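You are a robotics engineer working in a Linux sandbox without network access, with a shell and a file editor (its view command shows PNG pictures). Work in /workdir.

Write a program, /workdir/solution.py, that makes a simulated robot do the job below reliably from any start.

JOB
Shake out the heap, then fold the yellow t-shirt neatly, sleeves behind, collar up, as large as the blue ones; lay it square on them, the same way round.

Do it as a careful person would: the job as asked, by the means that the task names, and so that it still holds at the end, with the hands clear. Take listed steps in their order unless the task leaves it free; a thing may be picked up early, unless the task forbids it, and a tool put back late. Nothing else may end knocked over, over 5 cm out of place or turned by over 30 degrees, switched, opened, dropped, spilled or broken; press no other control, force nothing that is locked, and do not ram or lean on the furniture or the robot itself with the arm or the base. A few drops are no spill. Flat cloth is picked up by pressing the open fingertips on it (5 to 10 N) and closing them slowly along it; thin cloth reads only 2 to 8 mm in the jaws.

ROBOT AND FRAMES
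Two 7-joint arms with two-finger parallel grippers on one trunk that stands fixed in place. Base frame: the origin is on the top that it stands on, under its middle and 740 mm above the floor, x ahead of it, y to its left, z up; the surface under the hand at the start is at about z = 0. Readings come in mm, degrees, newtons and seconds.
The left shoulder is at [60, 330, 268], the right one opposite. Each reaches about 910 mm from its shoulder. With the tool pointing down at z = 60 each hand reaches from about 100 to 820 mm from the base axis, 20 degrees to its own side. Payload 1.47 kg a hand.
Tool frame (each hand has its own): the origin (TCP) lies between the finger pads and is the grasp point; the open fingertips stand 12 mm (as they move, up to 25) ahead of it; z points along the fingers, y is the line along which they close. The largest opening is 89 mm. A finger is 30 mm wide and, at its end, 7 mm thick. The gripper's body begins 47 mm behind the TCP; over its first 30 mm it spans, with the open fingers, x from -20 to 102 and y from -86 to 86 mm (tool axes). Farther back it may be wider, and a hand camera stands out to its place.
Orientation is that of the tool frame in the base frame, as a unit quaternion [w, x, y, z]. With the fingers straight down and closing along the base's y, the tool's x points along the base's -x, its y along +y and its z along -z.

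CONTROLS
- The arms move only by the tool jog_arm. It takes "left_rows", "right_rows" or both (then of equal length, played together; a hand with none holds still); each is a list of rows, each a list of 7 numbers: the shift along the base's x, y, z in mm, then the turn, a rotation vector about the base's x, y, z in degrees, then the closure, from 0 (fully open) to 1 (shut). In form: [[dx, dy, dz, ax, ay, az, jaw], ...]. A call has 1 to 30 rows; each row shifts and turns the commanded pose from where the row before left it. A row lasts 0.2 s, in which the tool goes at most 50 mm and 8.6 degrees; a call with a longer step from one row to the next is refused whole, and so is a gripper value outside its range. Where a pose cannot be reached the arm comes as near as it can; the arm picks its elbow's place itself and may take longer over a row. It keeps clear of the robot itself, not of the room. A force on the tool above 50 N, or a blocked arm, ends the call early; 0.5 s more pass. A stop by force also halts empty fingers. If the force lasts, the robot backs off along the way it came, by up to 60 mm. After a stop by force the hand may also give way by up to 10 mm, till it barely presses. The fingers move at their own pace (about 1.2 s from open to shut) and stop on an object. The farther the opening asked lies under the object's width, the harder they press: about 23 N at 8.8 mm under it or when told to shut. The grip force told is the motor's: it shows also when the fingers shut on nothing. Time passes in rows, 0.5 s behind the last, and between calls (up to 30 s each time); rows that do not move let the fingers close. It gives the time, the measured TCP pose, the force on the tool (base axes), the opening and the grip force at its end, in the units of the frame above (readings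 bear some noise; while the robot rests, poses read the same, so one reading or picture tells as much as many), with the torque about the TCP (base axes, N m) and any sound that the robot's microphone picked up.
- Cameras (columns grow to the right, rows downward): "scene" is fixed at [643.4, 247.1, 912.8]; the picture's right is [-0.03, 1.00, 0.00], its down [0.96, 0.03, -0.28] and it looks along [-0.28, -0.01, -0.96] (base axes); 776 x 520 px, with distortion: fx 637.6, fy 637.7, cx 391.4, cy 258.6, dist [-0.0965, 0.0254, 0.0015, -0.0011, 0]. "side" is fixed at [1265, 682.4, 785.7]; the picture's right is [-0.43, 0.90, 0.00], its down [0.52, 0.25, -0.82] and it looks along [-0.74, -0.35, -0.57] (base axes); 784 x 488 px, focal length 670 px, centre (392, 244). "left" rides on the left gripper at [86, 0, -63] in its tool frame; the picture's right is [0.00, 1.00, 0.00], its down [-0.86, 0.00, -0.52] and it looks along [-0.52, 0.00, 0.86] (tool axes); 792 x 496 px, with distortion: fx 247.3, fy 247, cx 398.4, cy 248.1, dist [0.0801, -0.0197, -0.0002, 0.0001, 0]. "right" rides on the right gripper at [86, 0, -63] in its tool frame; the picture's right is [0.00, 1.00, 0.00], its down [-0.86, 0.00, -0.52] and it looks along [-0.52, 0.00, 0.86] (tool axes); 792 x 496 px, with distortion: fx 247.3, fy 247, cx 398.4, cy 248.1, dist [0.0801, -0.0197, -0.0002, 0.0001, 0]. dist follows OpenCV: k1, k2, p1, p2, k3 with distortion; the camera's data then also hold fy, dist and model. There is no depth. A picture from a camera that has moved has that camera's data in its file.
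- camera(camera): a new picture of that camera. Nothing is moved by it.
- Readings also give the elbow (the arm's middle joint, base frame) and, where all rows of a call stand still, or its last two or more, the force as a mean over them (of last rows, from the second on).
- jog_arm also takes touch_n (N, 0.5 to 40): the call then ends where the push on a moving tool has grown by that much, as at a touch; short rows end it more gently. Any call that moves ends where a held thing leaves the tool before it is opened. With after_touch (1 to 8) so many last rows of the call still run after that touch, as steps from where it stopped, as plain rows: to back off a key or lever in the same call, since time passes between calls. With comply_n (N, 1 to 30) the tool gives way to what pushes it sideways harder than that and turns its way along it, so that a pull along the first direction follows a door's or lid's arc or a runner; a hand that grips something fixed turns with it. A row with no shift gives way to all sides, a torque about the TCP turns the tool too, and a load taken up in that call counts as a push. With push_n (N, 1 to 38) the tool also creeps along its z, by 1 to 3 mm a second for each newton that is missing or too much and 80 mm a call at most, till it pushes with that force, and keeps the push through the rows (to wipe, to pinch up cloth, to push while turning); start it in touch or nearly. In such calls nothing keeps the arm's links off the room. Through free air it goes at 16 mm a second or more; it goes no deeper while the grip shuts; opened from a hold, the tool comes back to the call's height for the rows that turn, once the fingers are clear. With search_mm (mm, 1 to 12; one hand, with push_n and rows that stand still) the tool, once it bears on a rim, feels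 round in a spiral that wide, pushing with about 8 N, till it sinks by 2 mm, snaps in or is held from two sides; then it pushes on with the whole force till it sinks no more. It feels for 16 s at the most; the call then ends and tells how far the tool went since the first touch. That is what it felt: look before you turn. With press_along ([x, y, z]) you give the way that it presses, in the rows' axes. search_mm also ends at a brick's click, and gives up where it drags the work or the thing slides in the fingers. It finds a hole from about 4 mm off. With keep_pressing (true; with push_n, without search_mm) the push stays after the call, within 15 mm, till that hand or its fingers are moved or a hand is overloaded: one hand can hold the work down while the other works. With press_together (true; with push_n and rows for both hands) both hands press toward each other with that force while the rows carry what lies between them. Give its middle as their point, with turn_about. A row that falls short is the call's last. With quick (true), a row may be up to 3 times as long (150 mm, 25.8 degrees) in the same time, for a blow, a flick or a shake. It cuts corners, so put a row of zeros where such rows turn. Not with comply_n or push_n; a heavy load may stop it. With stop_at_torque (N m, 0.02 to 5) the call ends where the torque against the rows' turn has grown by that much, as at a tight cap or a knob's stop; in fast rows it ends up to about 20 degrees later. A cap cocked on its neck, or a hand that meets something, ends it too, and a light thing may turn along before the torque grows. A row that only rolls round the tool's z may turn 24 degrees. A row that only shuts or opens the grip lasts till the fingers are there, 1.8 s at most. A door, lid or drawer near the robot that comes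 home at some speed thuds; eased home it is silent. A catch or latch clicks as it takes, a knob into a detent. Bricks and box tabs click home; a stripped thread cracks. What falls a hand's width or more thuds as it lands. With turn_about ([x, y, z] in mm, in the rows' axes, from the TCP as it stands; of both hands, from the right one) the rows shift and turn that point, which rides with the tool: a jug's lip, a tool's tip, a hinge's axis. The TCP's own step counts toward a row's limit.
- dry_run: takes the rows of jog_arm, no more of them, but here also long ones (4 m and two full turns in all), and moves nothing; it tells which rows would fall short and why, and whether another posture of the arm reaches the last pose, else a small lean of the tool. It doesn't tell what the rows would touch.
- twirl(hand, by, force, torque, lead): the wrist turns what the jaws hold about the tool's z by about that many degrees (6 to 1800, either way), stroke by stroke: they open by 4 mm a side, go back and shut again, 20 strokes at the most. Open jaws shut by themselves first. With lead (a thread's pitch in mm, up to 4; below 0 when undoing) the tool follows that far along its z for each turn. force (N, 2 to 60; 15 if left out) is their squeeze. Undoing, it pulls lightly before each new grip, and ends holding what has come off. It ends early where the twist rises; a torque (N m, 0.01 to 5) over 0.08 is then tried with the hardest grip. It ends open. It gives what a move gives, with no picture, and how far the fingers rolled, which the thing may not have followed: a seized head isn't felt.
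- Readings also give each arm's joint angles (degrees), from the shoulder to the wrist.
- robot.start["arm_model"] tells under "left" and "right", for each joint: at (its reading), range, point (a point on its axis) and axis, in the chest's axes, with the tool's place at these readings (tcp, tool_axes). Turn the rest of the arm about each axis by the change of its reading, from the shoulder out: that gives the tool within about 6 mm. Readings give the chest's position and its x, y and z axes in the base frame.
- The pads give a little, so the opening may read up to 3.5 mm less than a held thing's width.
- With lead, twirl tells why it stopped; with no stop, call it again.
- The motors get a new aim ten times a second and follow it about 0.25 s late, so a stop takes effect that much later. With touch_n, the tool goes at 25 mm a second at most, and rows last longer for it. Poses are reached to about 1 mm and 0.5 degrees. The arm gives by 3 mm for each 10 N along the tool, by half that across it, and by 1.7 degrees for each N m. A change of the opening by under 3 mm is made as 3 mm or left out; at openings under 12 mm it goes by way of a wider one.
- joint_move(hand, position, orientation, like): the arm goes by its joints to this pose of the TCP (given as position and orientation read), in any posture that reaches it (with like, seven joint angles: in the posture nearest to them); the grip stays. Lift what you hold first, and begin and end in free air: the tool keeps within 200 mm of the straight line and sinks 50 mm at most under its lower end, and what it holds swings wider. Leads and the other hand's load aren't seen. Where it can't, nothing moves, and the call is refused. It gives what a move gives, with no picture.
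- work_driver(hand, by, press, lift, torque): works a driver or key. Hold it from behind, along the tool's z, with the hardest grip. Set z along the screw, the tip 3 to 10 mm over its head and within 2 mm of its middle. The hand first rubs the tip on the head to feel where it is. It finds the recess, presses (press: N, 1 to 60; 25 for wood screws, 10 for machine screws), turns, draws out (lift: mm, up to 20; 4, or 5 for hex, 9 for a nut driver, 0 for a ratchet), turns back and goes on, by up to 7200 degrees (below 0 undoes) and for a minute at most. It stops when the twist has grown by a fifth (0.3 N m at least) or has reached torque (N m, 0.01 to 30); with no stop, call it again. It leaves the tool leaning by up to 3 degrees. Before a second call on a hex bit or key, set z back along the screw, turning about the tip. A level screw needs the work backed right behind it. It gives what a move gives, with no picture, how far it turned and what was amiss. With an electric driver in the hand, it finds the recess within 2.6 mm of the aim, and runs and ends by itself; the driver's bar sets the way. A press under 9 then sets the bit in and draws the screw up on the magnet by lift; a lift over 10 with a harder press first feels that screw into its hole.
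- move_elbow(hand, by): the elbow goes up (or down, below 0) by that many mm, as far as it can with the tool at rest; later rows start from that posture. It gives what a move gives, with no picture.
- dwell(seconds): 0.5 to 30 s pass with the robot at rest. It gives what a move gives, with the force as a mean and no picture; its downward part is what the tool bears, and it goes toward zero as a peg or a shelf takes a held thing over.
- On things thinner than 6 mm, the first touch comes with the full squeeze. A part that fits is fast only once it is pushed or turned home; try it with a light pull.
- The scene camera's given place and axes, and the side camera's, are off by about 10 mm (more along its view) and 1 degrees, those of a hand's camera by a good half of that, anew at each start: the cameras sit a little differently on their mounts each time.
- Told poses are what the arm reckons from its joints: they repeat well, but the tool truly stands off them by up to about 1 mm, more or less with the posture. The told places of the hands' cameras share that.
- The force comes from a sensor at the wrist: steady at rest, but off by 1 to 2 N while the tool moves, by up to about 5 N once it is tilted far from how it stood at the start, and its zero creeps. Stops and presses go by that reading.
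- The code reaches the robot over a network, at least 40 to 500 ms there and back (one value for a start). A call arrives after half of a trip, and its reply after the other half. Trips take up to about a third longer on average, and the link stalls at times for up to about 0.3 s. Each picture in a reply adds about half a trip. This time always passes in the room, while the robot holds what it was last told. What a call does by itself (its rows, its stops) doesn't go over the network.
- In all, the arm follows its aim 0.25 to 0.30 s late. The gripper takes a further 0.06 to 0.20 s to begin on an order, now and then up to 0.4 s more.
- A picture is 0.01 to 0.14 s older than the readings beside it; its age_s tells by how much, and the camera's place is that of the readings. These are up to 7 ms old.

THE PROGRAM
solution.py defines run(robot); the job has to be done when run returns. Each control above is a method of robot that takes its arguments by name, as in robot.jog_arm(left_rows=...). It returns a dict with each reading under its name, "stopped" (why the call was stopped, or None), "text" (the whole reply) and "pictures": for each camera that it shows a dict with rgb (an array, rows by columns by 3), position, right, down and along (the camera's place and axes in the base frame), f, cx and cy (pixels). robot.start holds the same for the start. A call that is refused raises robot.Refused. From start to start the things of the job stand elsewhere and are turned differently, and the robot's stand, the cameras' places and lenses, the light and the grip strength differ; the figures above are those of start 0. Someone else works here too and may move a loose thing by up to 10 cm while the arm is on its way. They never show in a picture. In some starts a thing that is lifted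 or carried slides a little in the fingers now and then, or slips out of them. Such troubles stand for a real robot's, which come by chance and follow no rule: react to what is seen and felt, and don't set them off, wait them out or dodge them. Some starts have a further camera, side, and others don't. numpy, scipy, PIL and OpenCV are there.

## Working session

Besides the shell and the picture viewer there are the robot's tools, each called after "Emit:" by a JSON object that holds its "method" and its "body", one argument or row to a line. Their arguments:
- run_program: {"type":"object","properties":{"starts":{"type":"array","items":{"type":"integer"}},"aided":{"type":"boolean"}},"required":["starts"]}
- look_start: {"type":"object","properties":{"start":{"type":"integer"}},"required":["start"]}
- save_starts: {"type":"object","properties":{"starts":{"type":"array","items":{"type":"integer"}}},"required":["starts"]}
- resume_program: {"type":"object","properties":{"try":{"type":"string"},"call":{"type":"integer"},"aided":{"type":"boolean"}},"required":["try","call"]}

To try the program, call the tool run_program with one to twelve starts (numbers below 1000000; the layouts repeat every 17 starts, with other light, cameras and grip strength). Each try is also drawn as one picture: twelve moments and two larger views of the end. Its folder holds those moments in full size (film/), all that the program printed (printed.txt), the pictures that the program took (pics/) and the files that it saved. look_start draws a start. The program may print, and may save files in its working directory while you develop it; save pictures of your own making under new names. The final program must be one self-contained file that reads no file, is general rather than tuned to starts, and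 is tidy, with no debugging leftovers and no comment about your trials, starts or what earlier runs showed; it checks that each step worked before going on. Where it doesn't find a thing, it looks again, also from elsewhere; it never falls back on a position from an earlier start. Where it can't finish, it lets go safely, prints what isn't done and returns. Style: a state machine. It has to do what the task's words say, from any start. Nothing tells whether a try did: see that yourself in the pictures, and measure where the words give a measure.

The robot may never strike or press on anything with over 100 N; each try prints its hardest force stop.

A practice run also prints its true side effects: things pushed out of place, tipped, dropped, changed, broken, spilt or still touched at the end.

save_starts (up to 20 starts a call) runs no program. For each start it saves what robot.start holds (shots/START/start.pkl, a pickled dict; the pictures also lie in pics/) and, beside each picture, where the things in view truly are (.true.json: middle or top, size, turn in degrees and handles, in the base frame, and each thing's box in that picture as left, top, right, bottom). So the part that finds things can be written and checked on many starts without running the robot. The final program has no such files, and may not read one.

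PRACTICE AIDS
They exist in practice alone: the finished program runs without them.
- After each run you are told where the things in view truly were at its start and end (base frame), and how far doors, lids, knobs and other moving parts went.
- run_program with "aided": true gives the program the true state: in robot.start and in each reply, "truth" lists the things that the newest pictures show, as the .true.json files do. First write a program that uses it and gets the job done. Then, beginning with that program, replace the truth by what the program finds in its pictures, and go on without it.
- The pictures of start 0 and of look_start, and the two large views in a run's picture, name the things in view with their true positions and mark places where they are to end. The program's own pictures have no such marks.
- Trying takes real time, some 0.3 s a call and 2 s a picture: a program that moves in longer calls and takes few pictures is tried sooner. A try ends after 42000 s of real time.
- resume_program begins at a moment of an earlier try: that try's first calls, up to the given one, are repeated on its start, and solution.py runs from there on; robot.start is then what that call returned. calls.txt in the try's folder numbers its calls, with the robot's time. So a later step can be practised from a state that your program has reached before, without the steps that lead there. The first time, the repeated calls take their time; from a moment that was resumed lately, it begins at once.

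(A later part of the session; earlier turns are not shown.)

View /tmp/m.jpg

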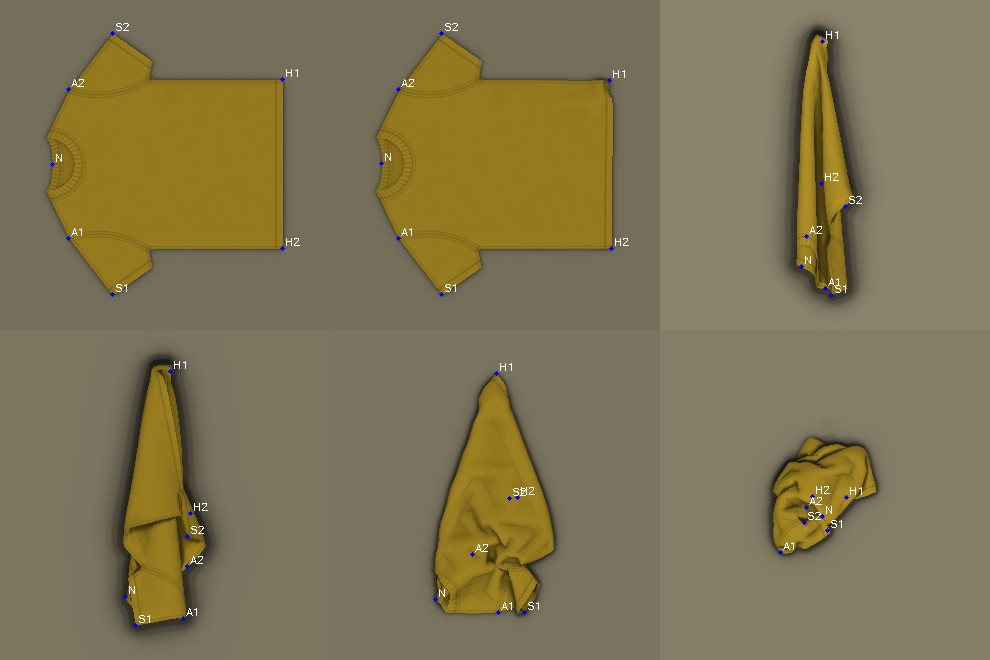

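```bash
cd /workdir; sed -i 's/lum=(.45+.55\*n\[...,2\])\*ao/lum=(.45+.55*np.abs(n[...,2]))*ao/' dev/draw.py
cat > dev/acts.py <<'E'
"""picks on the local cloth without arms"""
from draw import *
import time
UPv=np.array([0,0,1.]); un=lambda v:v/max(nrm(v),1e-9)
hd=lambda a:np.array([np.cos(np.radians(a)),np.sin(np.radians(a)),0]); brg=lambda v:np.degrees(np.arctan2(v[1],v[0]))
def down(closing): y=hd(closing); return np.stack([np.cross(y,-UPv),y,-UPv],1)
def tension(c,name):
    """pull of the cloth on a hand, in cloth weights"""
    m=np.zeros(c.n,bool); m[c.pins[name][0]]=1; a,b=c.ei.T; e=np.flatnonzero(m[a]!=m[b]); d=(c.x[b[e],:3]-c.x[a[e],:3])*np.where(m[a[e]],1,-1)[:,None]
    return (d*np.maximum(1-c.rest[e]/nrm(d),0)[:,None]).sum(0)/c.dt**2/9810/c.n
class Hands:
    DT=.048
    def __init__(s,c,points,closings,opening=42.,depth=60):
        s.c=c; s.p=np.array([[p[0],p[1],6.] for p in points]); s.a=np.array(closings,float); s.sq=0.
        for k in range(len(s.p)):
            z=c.layers(s.p[k])[0]; s.p[k,2]=max(z[0]*.45 if len(z) else 0,3)
        s.got=[c.grab(k,s.p[k],down(s.a[k]),opening,depth) for k in range(len(s.p))]
        s.uv=[c.uv[c.pins[k][0]] if k in c.pins else np.zeros((0,2)) for k in range(len(s.p))]
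        s.f=[s.p.copy(),s.p.copy()]; s.to(s.p,T=.3,sq=1.)
    def tick(s):
        s.f[0]+=(s.p-s.f[0])*.38; s.f[1]+=(s.f[0]-s.f[1])*.38
        s.c.advance(s.DT,{k:(s.f[1][k],down(s.a[k]),s.sq) for k in range(len(s.p))})
    def to(s,p,speed=300,T=None,a=None,sq=None):
        p=np.array(p,float)+0*s.p; n=max(int(round((T or nrm(p-s.p).max()/speed)/s.DT)),1); p0,a0,q0=s.p.copy(),s.a.copy(),s.sq
        for i in range(1,n+1):
            t=i/n; s.p=p0+t*(p-p0)
            if a is not None: s.a=a0+t*(a-a0)
            if sq is not None: s.sq=q0+t*(sq-q0)
            s.tick()
        return s
    def by(s,d,speed=300,**k): return s.to(s.p+d,speed,**k)
    def rest(s,T): return s.to(s.p,T=T)
    def stretch(s,most=560,limit=.55):
        u=un(s.p[0]-s.p[1])
        while nrm(s.p[0]-s.p[1])<most and len(s.c.pins)==2 and tension(s.c,1)@u-tension(s.c,0)@u<2*limit: s.by(np.array([u,-u])*5,T=s.DT)
        s.p=s.f[1]+np.array([-u,u])*5
    def release(s,settle=1.,sq=.4):
        s.rest(.3); s.to(s.p,T=.15,sq=sq)
        for k in range(len(s.p)): s.c.drop(k)
        s.c.settle(settle)
def pick(c,points,closings,rng,sign=1,shake='jerk',top=None,spy=None,speed=350,ahead=None):
    h=Hands(c,points,closings); two=len(points)==2
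    if not c.pins: return h
    ahead=np.cross(UPv,un((h.p[0]-h.p[1])*[1,1,0]))*sign if two else hd(closings[0]+180+rng.uniform(-70,70)) if ahead is None else ahead
    top=top or (rng.uniform(470,540) if two else rng.uniform(500,620)); d=hd(rng.uniform(0,360))*rng.uniform(0,300)
    mid=h.p.mean(0); narrow=(mid-h.p)*.12
    h.by(25*UPv,130).by(.1*d+top*.25*UPv+narrow,300); a=h.a.copy()
    if two: a=a+((brg(ahead)-a+90)%180-90)*rng.uniform(.3,1)
    h.to((h.p+.9*d)*[1,1,0]+top*UPv,420,a=a)
    if two: h.rest(.3); h.stretch()
    h.span=nrm(h.p[0]-h.p[-1]); h.rest(.2)
    for _ in range(2 if shake else 0):
        if shake=='jerk': h.by(-140*UPv,700).by(140*UPv,700)
        elif shake=='swing': h.by(110*ahead,550).by(-110*ahead,550)
    h.rest(.5); h.hang=top-c.x[:,2].min()
    if spy: spy(h,ahead)
    L=min(h.hang+20,top) ; h.to(h.p*[1,1,0]+L*UPv,speed); h.to((h.p+ahead*(L+rng.uniform(0,70)))*[1,1,0]+12*UPv,speed); h.release(); h.ahead=ahead
    return h
def heap(c,rng):
    c.flat(angle=rng.uniform(0,360),face=rng.choice([-1,1])); i=rng.integers(c.n); h=Hands(c,[c.x[i]],[0]); h.by(520*UPv,700).rest(.3)
    for z in np.linspace(450,70,5): h.to(np.r_[c.x[:,:2].mean(0)+rng.normal(size=2)*35,z],400,a=h.a+rng.normal()*30)
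    h.release()
def magic(c,names):
    """bring marks out of any state into two hands"""
    R=down(0); p=np.array([c.at(k) for k in names]); h=Hands.__new__(Hands); h.c=c; h.p=p; h.a=np.zeros(len(p)); h.sq=0; h.f=[p.copy(),p.copy()]
    for k,nm in enumerate(names): c.pins[k]=[np.array([c.marks[nm]]),np.zeros((1,3)),np.zeros((1,3)),0]
    c.weights(); return h
def mask_of(c,step=4.,half=400):
    o=(c.x[:,:2].min(0)+c.x[:,:2].max(0))/2-half; z,a,b,cnt=geometry(c,c.x,o,step,int(2*half/step)); return o,z,a,cnt
def area(c): return (mask_of(c)[1]>0).sum()*16.
E
cat > /tmp/s2.py <<'E'
import sys,time; sys.path.insert(0,'/workdir/dev')
from acts import *
kw=eval('dict(%s)'%sys.argv[1]) if len(sys.argv)>1 else {}
c=Cloth(**kw); rng=np.random.default_rng(1); ims=[]; t=time.time(); print(area(c))
for names in(('A1','A2'),('S1','S2'),('H1','H2'),('H2','S2'),('H1','S1')):
  for rep in range(2):
    heap(c,rng); 
    if rep==0: ims.append(top(c))
    h=magic(c,names); m=h.p.mean(0); u=un((h.p[0]-h.p[1])*[1,1,0]); h.to(m*[1,1,0]+520*UPv+np.array([u,-u])*40,350); h.rest(.3); h.stretch(); a=np.cross(UPv,u)
    for _ in range(2): h.by(-140*UPv,700).by(140*UPv,700)
    h.rest(.5)
    if rep==0: ims.append(sideview(c,brg(a)))
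    L=520-c.x[:,2].min(); h.to(h.p*[1,1,0]+L*UPv,350); h.to((h.p+a*(L+40))*[1,1,0]+12*UPv,350); h.release(); ims.append(top(c)); print(names,round(nrm(h.p[0]-h.p[1])),area(c),c.x[:,2].max().round())
print(time.time()-t)
sheet([ims[4*i+j] for j in range(4) for i in range(5)],5)
E
python /tmp/s2.py
```

```text
170128.0
('A1', 'A2') 347 130512.0 46.0
('A1', 'A2') 86 31840.0 74.0
('S1', 'S2') 257 67648.0 58.0
('S1', 'S2') 517 98224.0 43.0
('H1', 'H2') 367 126336.0 53.0
('H1', 'H2') 387 97600.0 65.0
('H2', 'S2') 517 93104.0 48.0
('H2', 'S2') 517 78368.0 50.0
('H1', 'S1') 377 60720.0 61.0
('H1', 'S1') 497 56768.0 70.0
23.812215089797974
```

View /tmp/m.jpg

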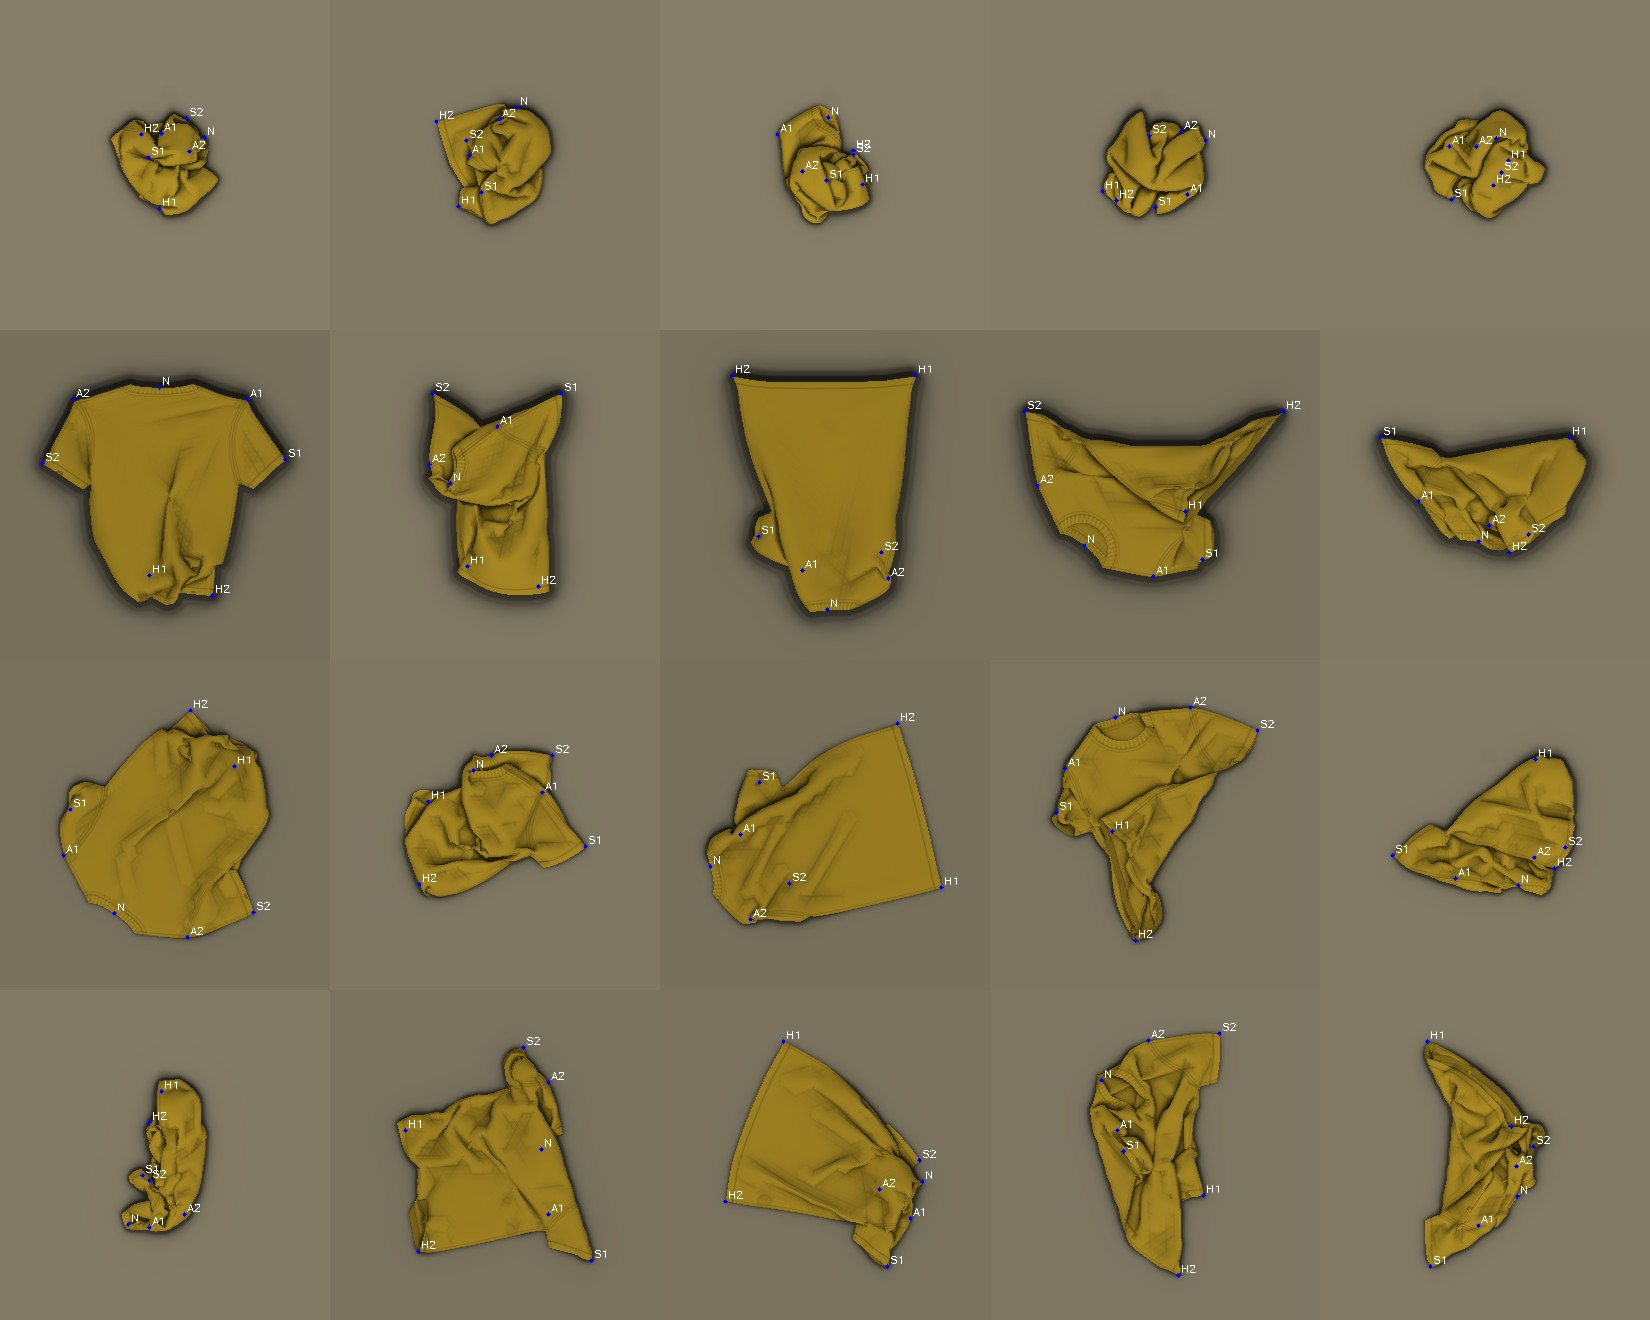

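```bash
cd /workdir; python - <<'E'
s=open('dev/cloth.py').read()
s=s.replace('''@jit
def moved(''','''@jit
def untangle(x:'V',w:'F',n:'i',tri:'I',tg:'V',cand:'I',start:'I',nb:'I',nbs:'I',ghost:'I',push:'V',hold:'i'):
    m=0
    for i in range(n):
        push[i]=0.
        if ghost[i]>0:
            ghost[i]-=1
    for i in range(n):
        p=x[i]
        for k in range(start[i],start[i+1]):
            e=cand[k*2]*4
            nn=tg[e+3]
            h=dot(p-tg[e],nn)
            for q in range(nbs[i],nbs[i+1]):
                j=nb[q*3]
                ee=x[j]-p
                g=dot(ee,nn)
                if h*(h+g)<0.:
                    f=-h/g
                    d=p+ee*f-tg[e]
                    u=dot(d,tg[e+1])
                    v=dot(d,tg[e+2])
                    if min(min(u,v),1.-u-v)>0.:
                        a=tri[e]
                        b=tri[e+1]
                        c=tri[e+2]
                        if j!=a and j!=b and j!=c:
                            m+=1
                            ghost[i]=hold
                            ghost[j]=hold
                            ghost[a]=hold
                            ghost[b]=hold
                            ghost[c]=hold
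                            gr=0.
                            for o in range(q*3+1,q*3+3):
                                if nb[o]>=0:
                                    mm=cross(ee,x[nb[o]]-p)
                                    r=cross(nn,mm)
                                    r=r*rsqrt(dot(r,r)+1e-6)
                                    if dot(cross(ee,r),mm)<0.:
                                        r=-r
                                    gr+=r-nn*(2.*dot(ee,r)/g)
                            gr=gr*rsqrt(dot(gr,gr)+1.)
                            push[i]+=gr*(1.-f)
                            push[j]+=gr*f
                            push[a]-=gr*(1.-u-v)
                            push[b]-=gr*u
                            push[c]-=gr*v
    return m
@jit
def nudge(x:'V',w:'F',push:'V',n:'i',k:'f'):
    for i in range(n):
        d=push[i]
        x[i]+=d*(k*min(w[i],1.)*rsqrt(max(dot(d,d),1.)))
@jit
def moved(''')
s=s.replace("cd:'V',r:'f',uv:'V'):","cd:'V',r:'f',ghost:'I'):")
s=s.replace("""                nn=nn*float(g)
                if lo<0.:""","""                if ghost[i]>0 and ghost[a]+ghost[b]+ghost[c]>0:
                    cand[k*2+1]=0
                    continue
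                nn=nn*float(g)
                if lo<0.:""")
s=s.replace("3.5),s.uv4)","""3.5),s.ghost)
            s.tick+=1
            if s.tick%4==0: s.cross=untangle(s.x,s.w,n,s.tri,s.tg,s.cand[0],s.start[0],s.nb,s.nbs,s.ghost,s.push,s.hold)
            if s.cross: nudge(s.x,s.w,s.push,n,s.icm)""")
s=s.replace("        s.box=V(5*12)","""        nb=sorted((p,q,o[0][0],o[1][0] if len(o)>1 else -1) for (a,b),o in E.items() for p,q in((a,b),(b,a))); nb=np.array(nb,'i4')
        s.nb=nb[:,1:].copy(); s.nbs=np.searchsorted(nb[:,0],np.arange(n+1)).astype('i4'); s.ghost=I(n); s.push=V(n); s.tick=0; s.cross=0; s.hold=hold; s.icm=icm
        s.box=V(5*12)""")
s=s.replace("visc=.02):","visc=.02,hold=1,icm=.3):").replace("if s.out[0]>5:","if s.out[0]>4:")
open('dev/cloth.py','w').write(s)
E
sed -i 's/c.x\[:,2\].max().round())/c.x[:,2].max().round(),c.cross)/; s/^    heap(c,rng); $/    heap(c,rng); print(c.cross,end=" ")/' /tmp/s2.py
python /tmp/s2.py "hold=0,icm=0"; python /tmp/s2.py "hold=0,icm=-.3";  python /tmp/s2.py "hold=0,icm=.3"; python /tmp/s2.py "hold=1,icm=.3"
```

```text
170128.0
1697 ('A1', 'A2') 337 100560.0 62.0 871
1820 ('A1', 'A2') 110 37232.0 77.0 2299
1604 ('S1', 'S2') 407 68256.0 53.0 979
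1304 ('S1', 'S2') 377 106224.0 51.0 811
1530 ('H1', 'H2') 397 130864.0 60.0 493
1616 ('H1', 'H2') 377 106064.0 57.0 540
1013 ('H2', 'S2') 447 76816.0 62.0 632
1458 ('H2', 'S2') 517 72976.0 70.0 1077
1120 ('H1', 'S1') 437 85440.0 53.0 725
1800 ('H1', 'S1') 447 68640.0 59.0 1342
29.590810775756836
170128.0
3249 ('A1', 'A2') 277 59904.0 56.0 4867
3747 ('A1', 'A2') 178 26208.0 76.0 6661
3108 ('S1', 'S2') 207 27104.0 75.0 6834
2512 ('S1', 'S2') 357 43904.0 71.0 5734
3931 ('H1', 'H2') 148 25248.0 78.0 6649
2935 ('H1', 'H2') 357 51920.0 76.0 4589
2787 ('H2', 'S2') 297 43936.0 65.0 5177
2507 ('H2', 'S2') 497 42176.0 80.0 4176
3084 ('H1', 'S1') 447 42144.0 57.0 4802
3764 ('H1', 'S1') 377 23200.0 79.0 5927
39.33168911933899
170128.0
1204 ('A1', 'A2') 347 152576.0 42.0 187
1027 ('A1', 'A2') 317 141600.0 43.0 103
833 ('S1', 'S2') 517 121008.0 29.0 59
559 ('S1', 'S2') 527 134128.0 27.0 74
952 ('H1', 'H2') 397 150512.0 31.0 101
1357 ('H1', 'H2') 397 138496.0 45.0 123
619 ('H2', 'S2') 517 93360.0 36.0 203
762 ('H2', 'S2') 517 105328.0 42.0 119
748 ('H1', 'S1') 517 111488.0 49.0 148
1125 ('H1', 'S1') 527 93712.0 44.0 270
28.36573815345764
170128.0
27614 ('A1', 'A2') 347 152320.0 24.0 1534
25951 ('A1', 'A2') 347 154128.0 28.0 1524
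22702 ('S1', 'S2') 517 125104.0 24.0 2653
26954 ('S1', 'S2') 527 121552.0 28.0 2579
19889 ('H1', 'H2') 397 147088.0 41.0 1767
23342 ('H1', 'H2') 397 151504.0 27.0 1441
18716 ('H2', 'S2') 517 102992.0 30.0 3528
20254 ('H2', 'S2') 517 111552.0 38.0 3417
24487 ('H1', 'S1') 517 117488.0 29.0 3330
26677 ('H1', 'S1') 517 111952.0 25.0 3438
43.65757966041565
```

```bash
cd /workdir; sed -i 's/hold=1,icm=.3/hold=0,icm=.4/' dev/cloth.py; python /tmp/s2.py "icm=.7,th=3.,ell=16" ;  python /tmp/s2.py "th=3.,ell=16,mu=.35,soft=.1"
```

```text
170128.0
403 ('A1', 'A2') 347 167440.0 23.0 12
215 ('A1', 'A2') 347 114352.0 38.0 113
332 ('S1', 'S2') 527 127440.0 40.0 26
257 ('S1', 'S2') 407 70384.0 55.0 119
327 ('H1', 'H2') 397 167808.0 21.0 25
296 ('H1', 'H2') 397 156448.0 29.0 45
308 ('H2', 'S2') 517 118432.0 35.0 11
298 ('H2', 'S2') 527 116672.0 31.0 30
371 ('H1', 'S1') 517 115920.0 34.0 16
393 ('H1', 'S1') 517 122496.0 33.0 0
22.5477135181427
170128.0
266 ('A1', 'A2') 347 164672.0 23.0 8
309 ('A1', 'A2') 347 163648.0 22.0 34
393 ('S1', 'S2') 517 149952.0 34.0 9
427 ('S1', 'S2') 517 141712.0 31.0 59
330 ('H1', 'H2') 397 164992.0 23.0 13
344 ('H1', 'H2') 407 166736.0 7.0 0
174 ('H2', 'S2') 517 116384.0 32.0 18
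299 ('H2', 'S2') 527 117360.0 28.0 49
373 ('H1', 'S1') 517 108080.0 33.0 38
485 ('H1', 'S1') 517 121712.0 30.0 33
25.417115688323975
```

View /tmp/m.jpg

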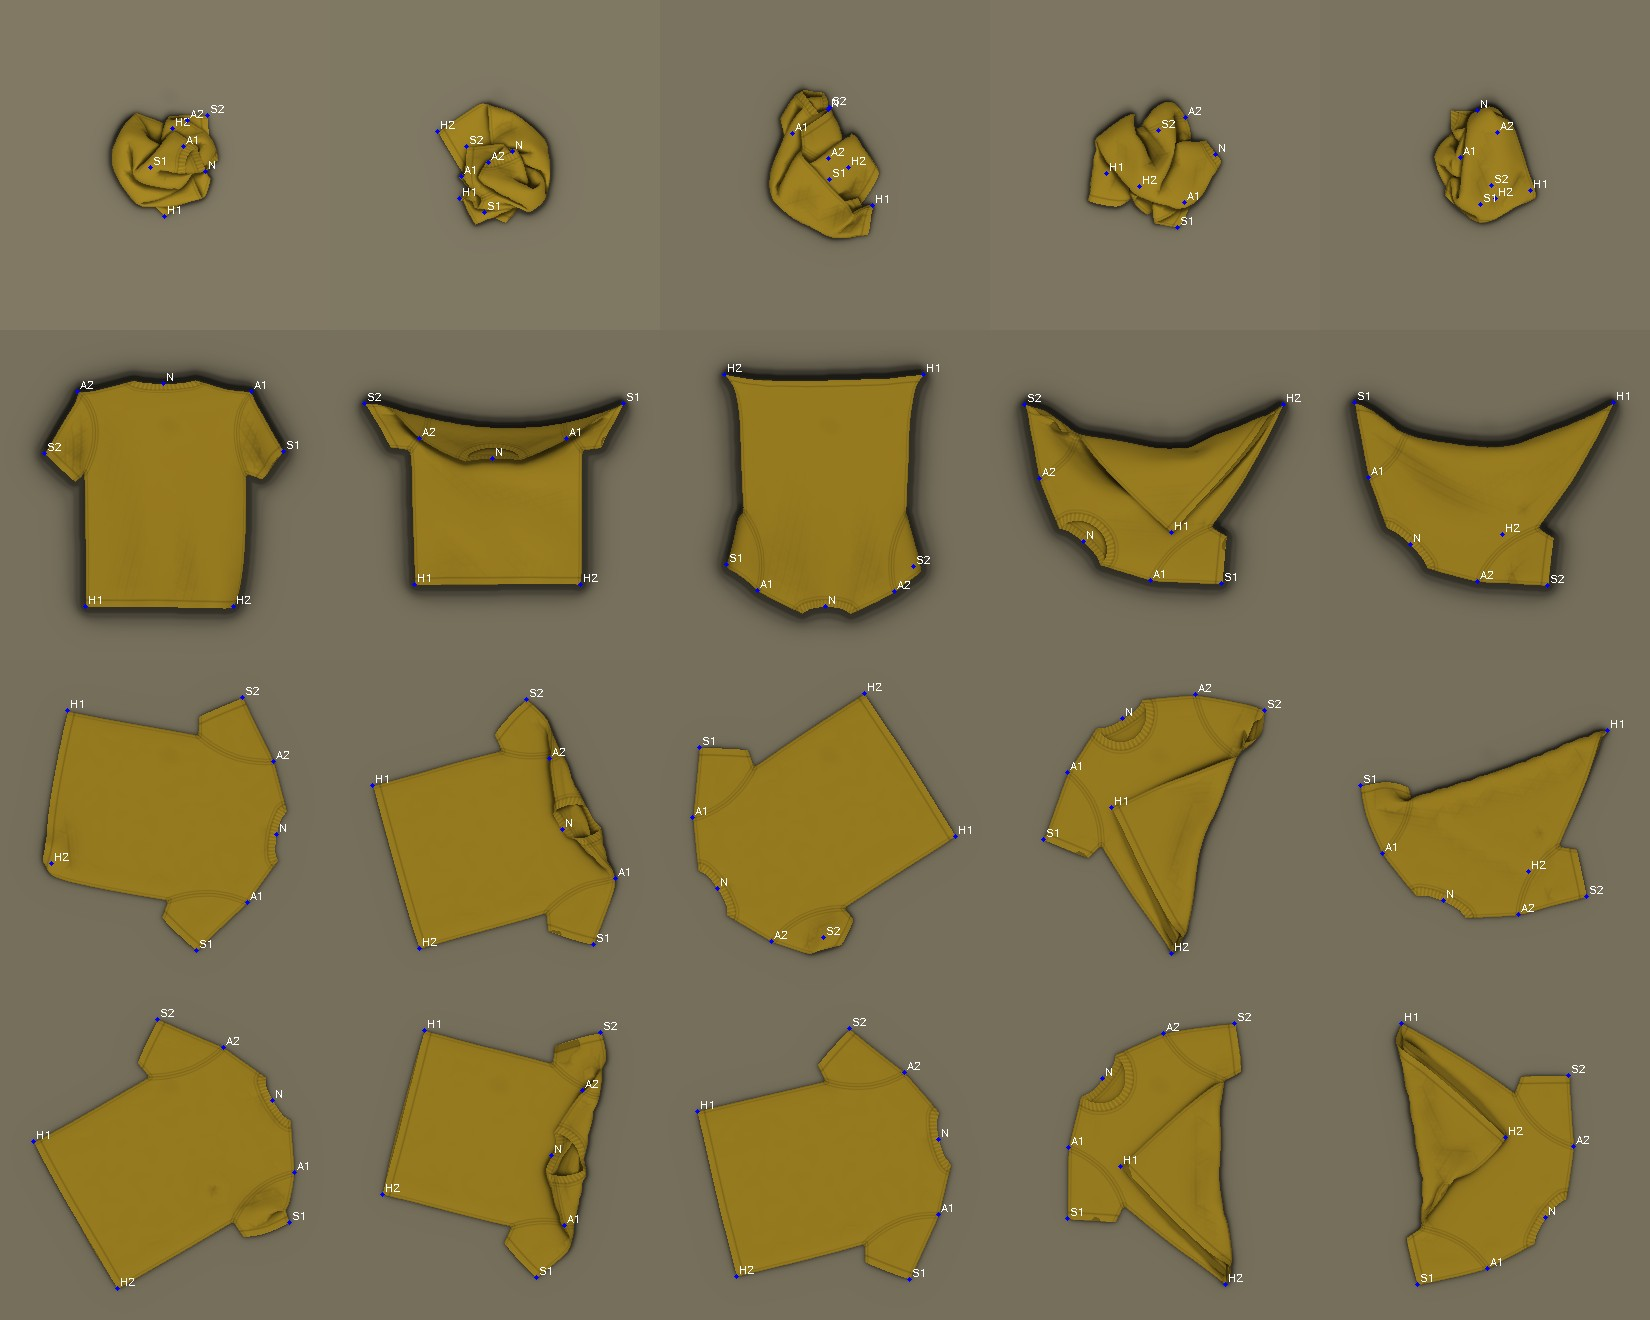

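```bash
cd /workdir; python - <<'E'
s=open('dev/draw.py').read()
s=s.replace("cnt:'F',size:'i')","cnt:'V',size:'i')").replace("cnt[k]+=1.\n","q=A[a]*s+A[b]*u+A[c]*v\n                    cnt[k]+=q+EZ*dot(q,q)+EW\n").replace("oa[k]=A[a]*s+A[b]*u+A[c]*v+flag","oa[k]=q+flag")
s=s.replace("cnt=np.zeros_like(z); a,b=np.zeros((2,size,size,4),'f4')","a,b,cnt=np.zeros((3,size,size,4),'f4')")
s+='''
TARGETS={'H':((152,20),30),'S':((232,330),38),'A':((136,408),32),'N':((30,450),45)}
def heat(sums,step):
    """how good a grip each pixel is for each target, for both sides: (4,2,size,size)"""
    b=cv2.GaussianBlur(sums,(0,0),7/step); n=np.maximum(b[...,3],1e-3); m=b/n[...,None]; cover=np.clip((cv2.GaussianBlur((sums[...,3]>0).astype('f4'),(0,0),7/step)-.45)*2.5,0,1)
    return np.array([[np.exp(-np.maximum(m[...,2]-2*(m[...,0]*u*sg+m[...,1]*v)+u*u+v*v-150,0)/(2*w*w))*cover for sg in(1,-1)] for (u,v),w in TARGETS.values()])
'''
open('dev/draw.py','w').write(s)
E
cat > dev/gen.py <<'E'
"""states of the local cloth under a noisy oracle policy"""
from acts import *
import pickle,os
MESHES=[(18.5+.25*(i%10),i) for i in range(20)]
def make(mi,rng):
    U=rng.uniform
    return Cloth(*MESHES[mi],ell=U(11,16.5),mu=U(.3,.7),mug=U(.3,.6),th=U(2.6,3.3),soft=U(.05,.2),icm=U(.4,.6),damp=U(.3,1.2))
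class Seen:
    def __init__(s,c):
        s.o,z,a,sums=mask_of(c); s.mask=z>0; s.area=s.mask.sum()*16.; s.q=heat(sums,4.); j,i=np.nonzero(s.mask); s.pts=np.c_[s.o[0]+4*i,s.o[1]+4*j,0*i]
        s.rim=s.pts[(ndi.distance_transform_edt(s.mask)<1.5)[j,i]]; s.best={}
        for k,nm in enumerate(TARGETS):
            for sg in(0,1): j,i=np.unravel_index(s.q[k,sg].argmax(),s.mask.shape); s.best[nm+str(sg)]=float(s.q[k,sg,j,i]),np.r_[s.o+[4*i,4*j],0]
    def inward(s,p): return un(s.pts[nrm(s.pts-p)<60].mean(0)-p+1e-6)
    def tip(s,d): p=s.rim[(s.rim@d).argmax()]; return p+22*s.inward(p)
PAIRS=[('A0','A1',1),('H0','H1',.9),('S0','S1',.6),('A0','S1',.6),('A1','S0',.6),('H0','S1',.5),('H1','S0',.5),('H0','A1',.5),('H1','A0',.5),('H0','S0',.45),('H1','S1',.45),('H0','A0',.45),('H1','A1',.45)]
def choose(s,rng,last):
    r=rng.random(); B=s.best
    if r<.72:
        opts=[(w*min(B[a][0],B[b][0])*rng.uniform(.7,1.3),(a,b)) for a,b,w in PAIRS if nrm(B[a][1]-B[b][1])>170]
        opts+=[(.24*B[a][0]*rng.uniform(.7,1.3),(a,)) for a in B if a[0]!='N']
        v,names=max(opts)
        if v>.1: return '-'.join(names),[B[a][1]+np.r_[rng.normal(size=2)*7,0] for a in names]
        if last is not None: return 'trail',[s.tip(-last)]
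    m=s.pts.mean(0); d=un(s.rim[(nrm(s.rim-m)*rng.uniform(.7,1.3,len(s.rim))).argmax()]-m)
    if r>.84:
        for _ in range(5):
            p=[s.tip(d),s.tip(hd(brg(d)+rng.uniform(70,290)))]
            if nrm(p[0]-p[1])>170: return 'tips',p
    return 'tip',[s.tip(d)]
def fold(c,rng):
    s=Seen(c); d=hd(rng.uniform(0,360)); p=[s.tip(d)] if rng.random()<.5 else [s.tip(hd(brg(d)+k)) for k in(-35,35)]
    h=Hands(c,p,[brg(s.inward(q)) for q in p]); L=rng.uniform(50,330)
    h.by(-d*L/2+UPv*L*rng.uniform(.25,.5),300); h.to((h.p-d*L/2)*[1,1,0]+20*UPv,300); h.release()
def run(seed,until):
    rng=np.random.default_rng(seed); os.makedirs('/workdir/data',exist_ok=True); f=open(f'/workdir/data/g{seed}.pkl','ab')
    while time.time()<until and not os.path.exists('/workdir/data/stop'):
        mi=int(rng.integers(len(MESHES))); c=make(mi,rng); heap(c,rng); last=None; act=dict(kind='heap'); flats=0
        for k in range(9):
            c.set(c.x[:,:3]-np.r_[c.x[:,:2].mean(0),0]); s=Seen(c)
            if not np.isfinite(c.x).all() or s.area<15000: break
            pickle.dump(dict(mi=mi,k=k,x=c.x[:,:3].astype('f2'),area=s.area,cross=c.cross,best={a:b[0] for a,b in s.best.items()},par=(c.ell,c.mu,c.mug,c.th),**act),f); f.flush()
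            if s.area>150000:
                flats+=1
                if rng.random()<.3: fold(c,rng); act=dict(kind='fold'); last=None; continue
                if flats>1 or rng.random()<.5: break
            if act['kind']=='fold' and rng.random()<.4: fold(c,rng); continue
            kind,p=choose(s,rng,last); shake=[None,'jerk','swing'][rng.integers(3)]; slip=rng.random()<.06
            def spy(h,a):
                if slip: c.drop(int(rng.integers(len(p))))
            sign=int(rng.choice([-1,1])); h=pick(c,p,[brg(s.inward(q))+rng.normal()*15 for q in p],rng,sign,shake,spy=spy,speed=rng.uniform(280,480))
            last=getattr(h,'ahead',None); act=dict(kind=kind,shake=shake,slip=slip,uv=h.uv,span=getattr(h,'span',0),hang=getattr(h,'hang',0),sign=sign,ahead=last,q=[s.best[a][0] for a in kind.split('-') if a in s.best])
def load(pattern='g*'):
    import glob; out=[]
    for n in sorted(glob.glob(f'/workdir/data/{pattern}.pkl')):
        with open(n,'rb') as f:
            while True:
                try: out.append(pickle.load(f))
                except Exception: break
    return out
if __name__=='__main__': run(int(sys.argv[1]),time.time()+float(sys.argv[2]))
E
export OMP_NUM_THREADS=1 OPENBLAS_NUM_THREADS=1; nohup nice python dev/gen.py 1 20000 > /tmp/g1.log 2>&1 &
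sleep 45; cat /tmp/g1.log; ls -la data
```

```text
total 240
drwxr-xr-x 2 agent agent   4096 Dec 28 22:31 .
drwxr-xr-x 9 agent agent   4096 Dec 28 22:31 ..
-rw-r--r-- 1 agent agent 233687 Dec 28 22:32 g1.pkl
```

```bash
cd /workdir; cat > dev/foldtest.py <<'E'
from acts import *
def arc(h,ends,lift=.85,n=8,speed=250,z=12):
    p0=h.p.copy(); ends=np.array([[e[0],e[1],z] for e in ends],float); r=nrm((ends-p0)[:,:2])[:,None]/2
    for t in np.arange(1,n+1)/n:
        s=(1-np.cos(np.pi*t))/2; h.to(p0+s*(ends-p0)+UPv*r*lift*min(np.sin(np.pi*t),1.15*2*min(s,1-s)+.25)*(t<1),speed)
def P(u,v): return np.array([u,v-236,0.])
def sides(c,F=100,ims=None):
    for s in(1,-1):
        h=Hands(c,[P(s*150,22),P(s*228,335)],[0,0]); arc(h,[P(s*(2*F-150-8),22),P(s*(2*F-228-5),335)],z=16); h.release()
        if ims is not None: ims.append(top(c,marks=False,half=260,step=1.6))
def half(c,which='collar',ims=None):
    if which=='collar': h=Hands(c,[P(s*72,425) for s in(1,-1)],[90,90]); arc(h,[P(s*72,42) for s in(1,-1)],z=24,lift=.8)
    else: h=Hands(c,[P(s*72,22) for s in(1,-1)],[90,90]); arc(h,[P(s*72,435) for s in(1,-1)],z=24,lift=.8)
    h.release()
    if ims is not None: ims.append(top(c,marks=False,half=260,step=1.6))
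def size(c):
    o,z,a,_=mask_of(c,2.); r=cv2.minAreaRect(cv2.findNonZero((z>0).astype('u1'))); return np.round(np.array(r[1])*2),round((z>0).sum()/r[1][0]/r[1][1],2),np.percentile(z[z>0],[50,98]).round()
if __name__=='__main__':
  ims=[]
  for kw in(dict(ell=11,mu=.6),dict(ell=15,mu=.4)):
    c=Cloth(16,th=2.4,soft=.1,**kw); c.flat(face=-1); c.settle(); sides(c,100,ims); half(c,'collar',ims); print(size(c)); x0=c.x[:,:3].copy(); lo,hi=x0.min(0),x0.max(0); m=(lo+hi)/2
    for name,p,d,L in(('collar',[m[0],lo[1]+22],hd(-90),230),('fold',[m[0],hi[1]-22],hd(90),230),('side',[hi[0]-22,m[1]],hd(0),200)):
        for mode in('hang','drag'):
            c.set(x0); c.boxes([(m*[1,1,0]+d*480,np.eye(3),[95,110,29],12)]); h=Hands(c,[p],[brg(d)]); e=h.p[0]*[1,1,0]+d*480
            if mode=='hang':
                h.by(-d*L*.4+UPv*L*.7,250).to(h.p*[1,1,0]+UPv*(L+70),250).to(e-d*(L-20)+UPv*(L+70),250).rest(.6)
                if name=='fold': ims.append(sideview(c,brg(d),half=260,step=1.6))
                h.by(-UPv*45,150).to(e-d*L*.4+UPv*(41+L*.6),200).to(e+UPv*62,200)
            else: h.by(UPv*15,100).to(e-d*330+UPv*25,200).to(e-d*230+UPv*110,200).to(e-d*120+UPv*100,200).to(e+UPv*62,200)
            h.release(); c.boxes([]); print(name,mode,size(c)); ims.append(top(c,marks=False,half=260,step=1.6))
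  sheet(ims,5)
E
python dev/foldtest.py
```

```text
(array([238., 186.]), np.float64(0.92), array([22., 28.]))
collar hang (array([198., 226.]), np.float64(0.85), array([62., 71.]))
collar drag (array([230., 184.]), np.float64(0.82), array([63., 69.]))
fold hang (array([238., 201.]), np.float64(0.82), array([65., 81.]))
fold drag (array([233., 208.]), np.float64(0.87), array([59., 70.]))
side hang (array([286., 223.]), np.float64(0.75), array([53., 73.]))
side drag (array([230., 199.]), np.float64(0.77), array([63., 74.]))
(array([247., 193.]), np.float64(0.92), array([19., 24.]))
collar hang (array([445., 189.]), np.float64(0.84), array([17., 60.]))
collar drag (array([200., 432.]), np.float64(0.78), array([14., 61.]))
fold hang (array([246., 214.]), np.float64(0.76), array([60., 69.]))
fold drag (array([243., 214.]), np.float64(0.85), array([58., 67.]))
side hang (array([203., 330.]), np.float64(0.72), array([54., 70.]))
side drag (array([207., 227.]), np.float64(0.78), array([59., 71.]))
```

View /tmp/m.jpg

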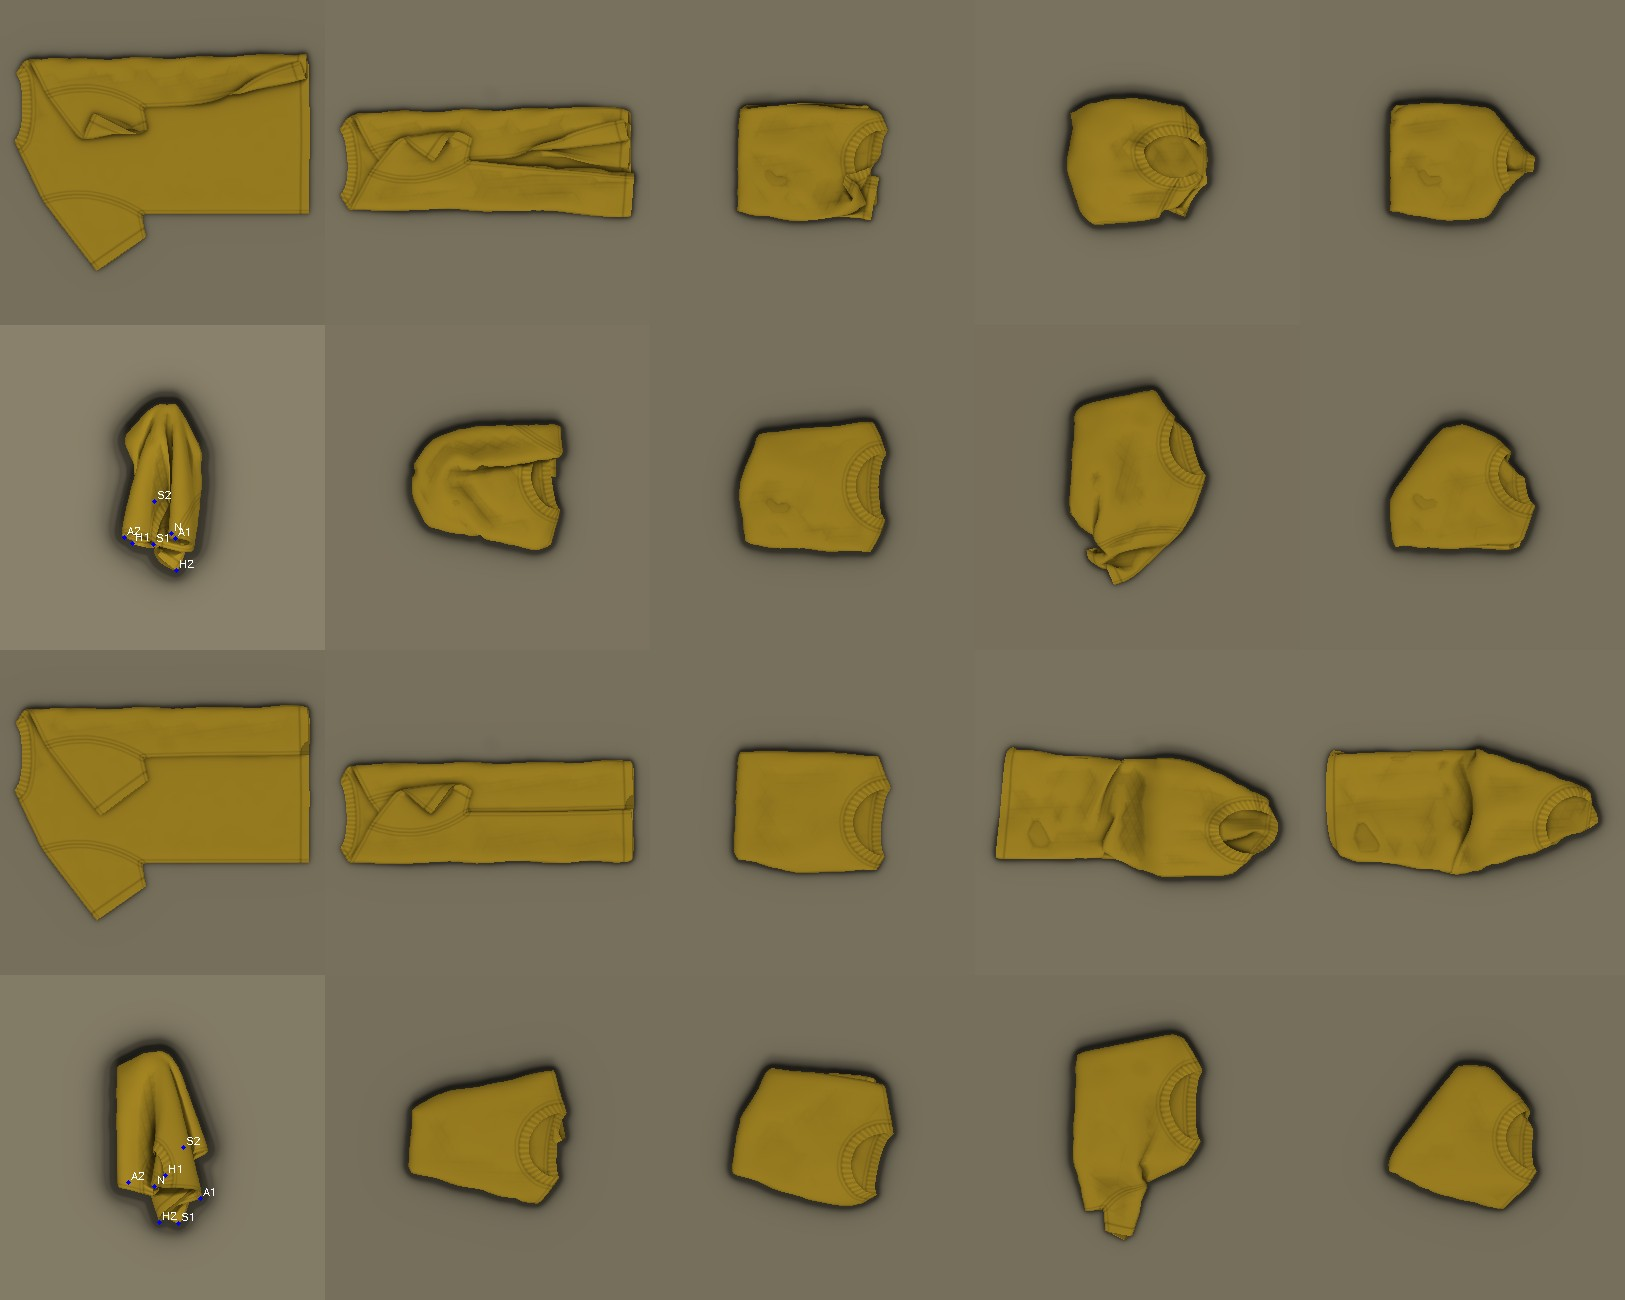

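```bash
cd /workdir; cat > dev/foldtest.py <<'E'
from acts import *
from scipy.spatial.transform import Rotation as Ro
class Edge(Hands):
    """edge grips: points are the inner fingertips, a the outward bearing; the held strip turns up by tilt"""
    def __init__(s,c,points,outs,tilt=70,depth=40,floor=0):
        s.c=c; s.p=np.array([[p[0],p[1],0.] for p in points]); s.a=np.array(outs,float); s.sq=0.
        for k,(p,a) in enumerate(zip(s.p,s.a)):
            z=c.layers(p)[0]; p[2]=(z[0]+floor)/2 if len(z) else 3; R=down(a); got=set()
            for u in(-11,0,11):
                for v in np.arange(3,depth,9): got|={int(c.tri[j,w.argmax()]) for zz,j,w in zip(*c.layers(p+R[:,0]*u+R[:,1]*v))}
            i=np.array(sorted(got)); L=(c.x[i,:3]-p)@R; c.pins[k]=[i,L,L,0]
        c.weights(); s.f=[s.p.copy(),s.p.copy()]; s.to(s.p+UPv*4,T=.5,sq=tilt)
    def tick(s):
        s.f[0]+=(s.p-s.f[0])*.38; s.f[1]+=(s.f[0]-s.f[1])*.38
        s.c.advance(s.DT,{k:(s.f[1][k],Ro.from_rotvec(np.cross(hd(s.a[k]),UPv)*np.radians(s.sq)).as_matrix()@down(s.a[k]),0) for k in range(len(s.p))})
    def release(s):
        s.rest(.3)
        for k in range(len(s.p)): s.c.drop(k)
        s.c.settle(1.)
def arc(h,ends,lift=.85,n=8,speed=250,z=12,tilt=130):
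    p0=h.p.copy(); ends=np.array([[e[0],e[1],z] for e in ends],float); r=nrm((ends-p0)[:,:2])[:,None]/2; t0=h.sq
    for t in np.arange(1,n+1)/n:
        s=(1-np.cos(np.pi*t))/2; h.to(p0+s*(ends-p0)+UPv*r*lift*min(np.sin(np.pi*t),1.15*2*min(s,1-s)+.25)*(t<1),speed,sq=t0+s*(tilt-t0))
def P(u,v): return np.array([u,v-236,0.])
T=lambda c,**k:top(c,marks=False,half=200,step=1.6,**k)
def sides(c,F=108,ims=None):
    for s in(1,-1):
        h=Edge(c,[P(s*142,20),P(s*215,335)],[90-90*s]*2,depth=30); arc(h,[P(s*(2*F-142),20),P(s*(2*F-215),335)],z=16,lift=.7); h.release()
        if ims is not None: ims.append(top(c,marks=False,half=250,step=2))
def half(c,ims=None):
    h=Edge(c,[P(s*72,425) for s in(1,-1)],[90,90]); arc(h,[P(s*72,42) for s in(1,-1)],z=24,lift=.8); h.release()
    if ims is not None: ims.append(T(c))
def size(c):
    o,z,a,_=mask_of(c,2.); r=cv2.minAreaRect(cv2.findNonZero((z>0).astype('u1'))); return np.round(np.array(r[1])*2).tolist(),round(float((z>0).sum()/r[1][0]/r[1][1]),2),np.percentile(z[z>0],[50,98]).round().tolist()
def packet(kw,ims=None):
    c=Cloth(15,th=2.4,soft=.1,**kw); c.flat(face=-1); c.settle(); sides(c,108,ims); half(c,ims); x=c.x[:,:3]; x0=x-(x.min(0)+x.max(0))/2*[1,1,0]; c.set(x0); return c,x0
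KW=(dict(ell=11,mu=.6),dict(ell=15,mu=.4))
if __name__=='__main__':
  ims=[]
  for kw in KW:
    c,x0=packet(kw,ims); print(size(c)); lo,hi=x0.min(0),x0.max(0)
    for name,p,d,L in(('fold',[0,hi[1]-32],hd(90),210),('fcorner',[hi[0]-30,hi[1]-30],hd(48),280),('ccorner',[hi[0]-38,lo[1]+40],hd(-50),280)):
        for mode in('hang','drag','low','over'):
            c.set(x0); c.boxes([(d*480,np.eye(3),[95,110,29],12)]); h=Edge(c,[p],[brg(d)]); e=h.p[0]*[1,1,0]+d*480
            if mode=='hang':
                h.by(-d*L*.4+UPv*L*.7,250).to(h.p*[1,1,0]+UPv*(L+70),250).to(e-d*(L-20)+UPv*(L+70),250).rest(.6)
                h.by(-UPv*45,150).to(e-d*L*.4+UPv*(41+L*.6),200).to(e+UPv*62,200)
            elif mode=='drag': h.by(UPv*15,100).to(e-d*(L+120)+UPv*25,200).to(e-d*(L+20)+UPv*110,200).to(e-d*120+UPv*100,200).to(e+UPv*62,200)
            elif mode=='low': h.by(UPv*8,100).to(e-d*(L+80)+UPv*20,200).to(e-d*(L+20)+UPv*65,200).to(e+UPv*58,200)
            else: h.by(UPv*15,100).to(e-d*(L+120)+UPv*25,200).to(e-d*(L+20)+UPv*110,200).to(e+d*15+UPv*100,200).to(e-d*5+UPv*55,200)
            h.release(); c.boxes([]); print(name,mode,size(c)); ims.append(T(c))
  sheet(ims,5)
E
python dev/foldtest.py
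```

```text
([234.0, 228.0], 0.96, [14.0, 28.0])
fold hang ([228.0, 248.0], 0.72, [63.0, 75.0])
fold drag ([227.0, 236.0], 0.75, [61.0, 71.0])
fold low ([233.0, 241.0], 0.82, [56.0, 68.0])
fold over ([232.0, 241.0], 0.77, [59.0, 69.0])
fcorner hang ([292.0, 218.0], 0.76, [57.0, 73.0])
fcorner drag ([235.0, 231.0], 0.93, [53.0, 67.0])
fcorner low ([231.0, 233.0], 0.93, [53.0, 68.0])
fcorner over ([252.0, 229.0], 0.91, [50.0, 66.0])
ccorner hang ([204.0, 323.0], 0.65, [58.0, 68.0])
ccorner drag ([242.0, 232.0], 0.94, [52.0, 67.0])
ccorner low ([230.0, 243.0], 0.94, [53.0, 67.0])
ccorner over ([237.0, 229.0], 0.95, [50.0, 64.0])
([238.0, 248.0], 0.9, [14.0, 23.0])
fold hang ([246.0, 218.0], 0.8, [58.0, 72.0])
fold drag ([238.0, 241.0], 0.75, [56.0, 68.0])
fold low ([232.0, 244.0], 0.81, [55.0, 67.0])
fold over ([233.0, 256.0], 0.74, [56.0, 68.0])
fcorner hang ([311.0, 252.0], 0.73, [51.0, 62.0])
fcorner drag ([237.0, 238.0], 0.91, [53.0, 64.0])
fcorner low ([235.0, 252.0], 0.86, [52.0, 66.0])
fcorner over ([236.0, 258.0], 0.89, [51.0, 58.0])
ccorner hang ([244.0, 308.0], 0.78, [51.0, 58.0])
ccorner drag ([234.0, 252.0], 0.89, [51.0, 65.0])
ccorner low ([234.0, 244.0], 0.92, [51.0, 64.0])
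ccorner over ([234.0, 269.0], 0.89, [49.0, 59.0])
```

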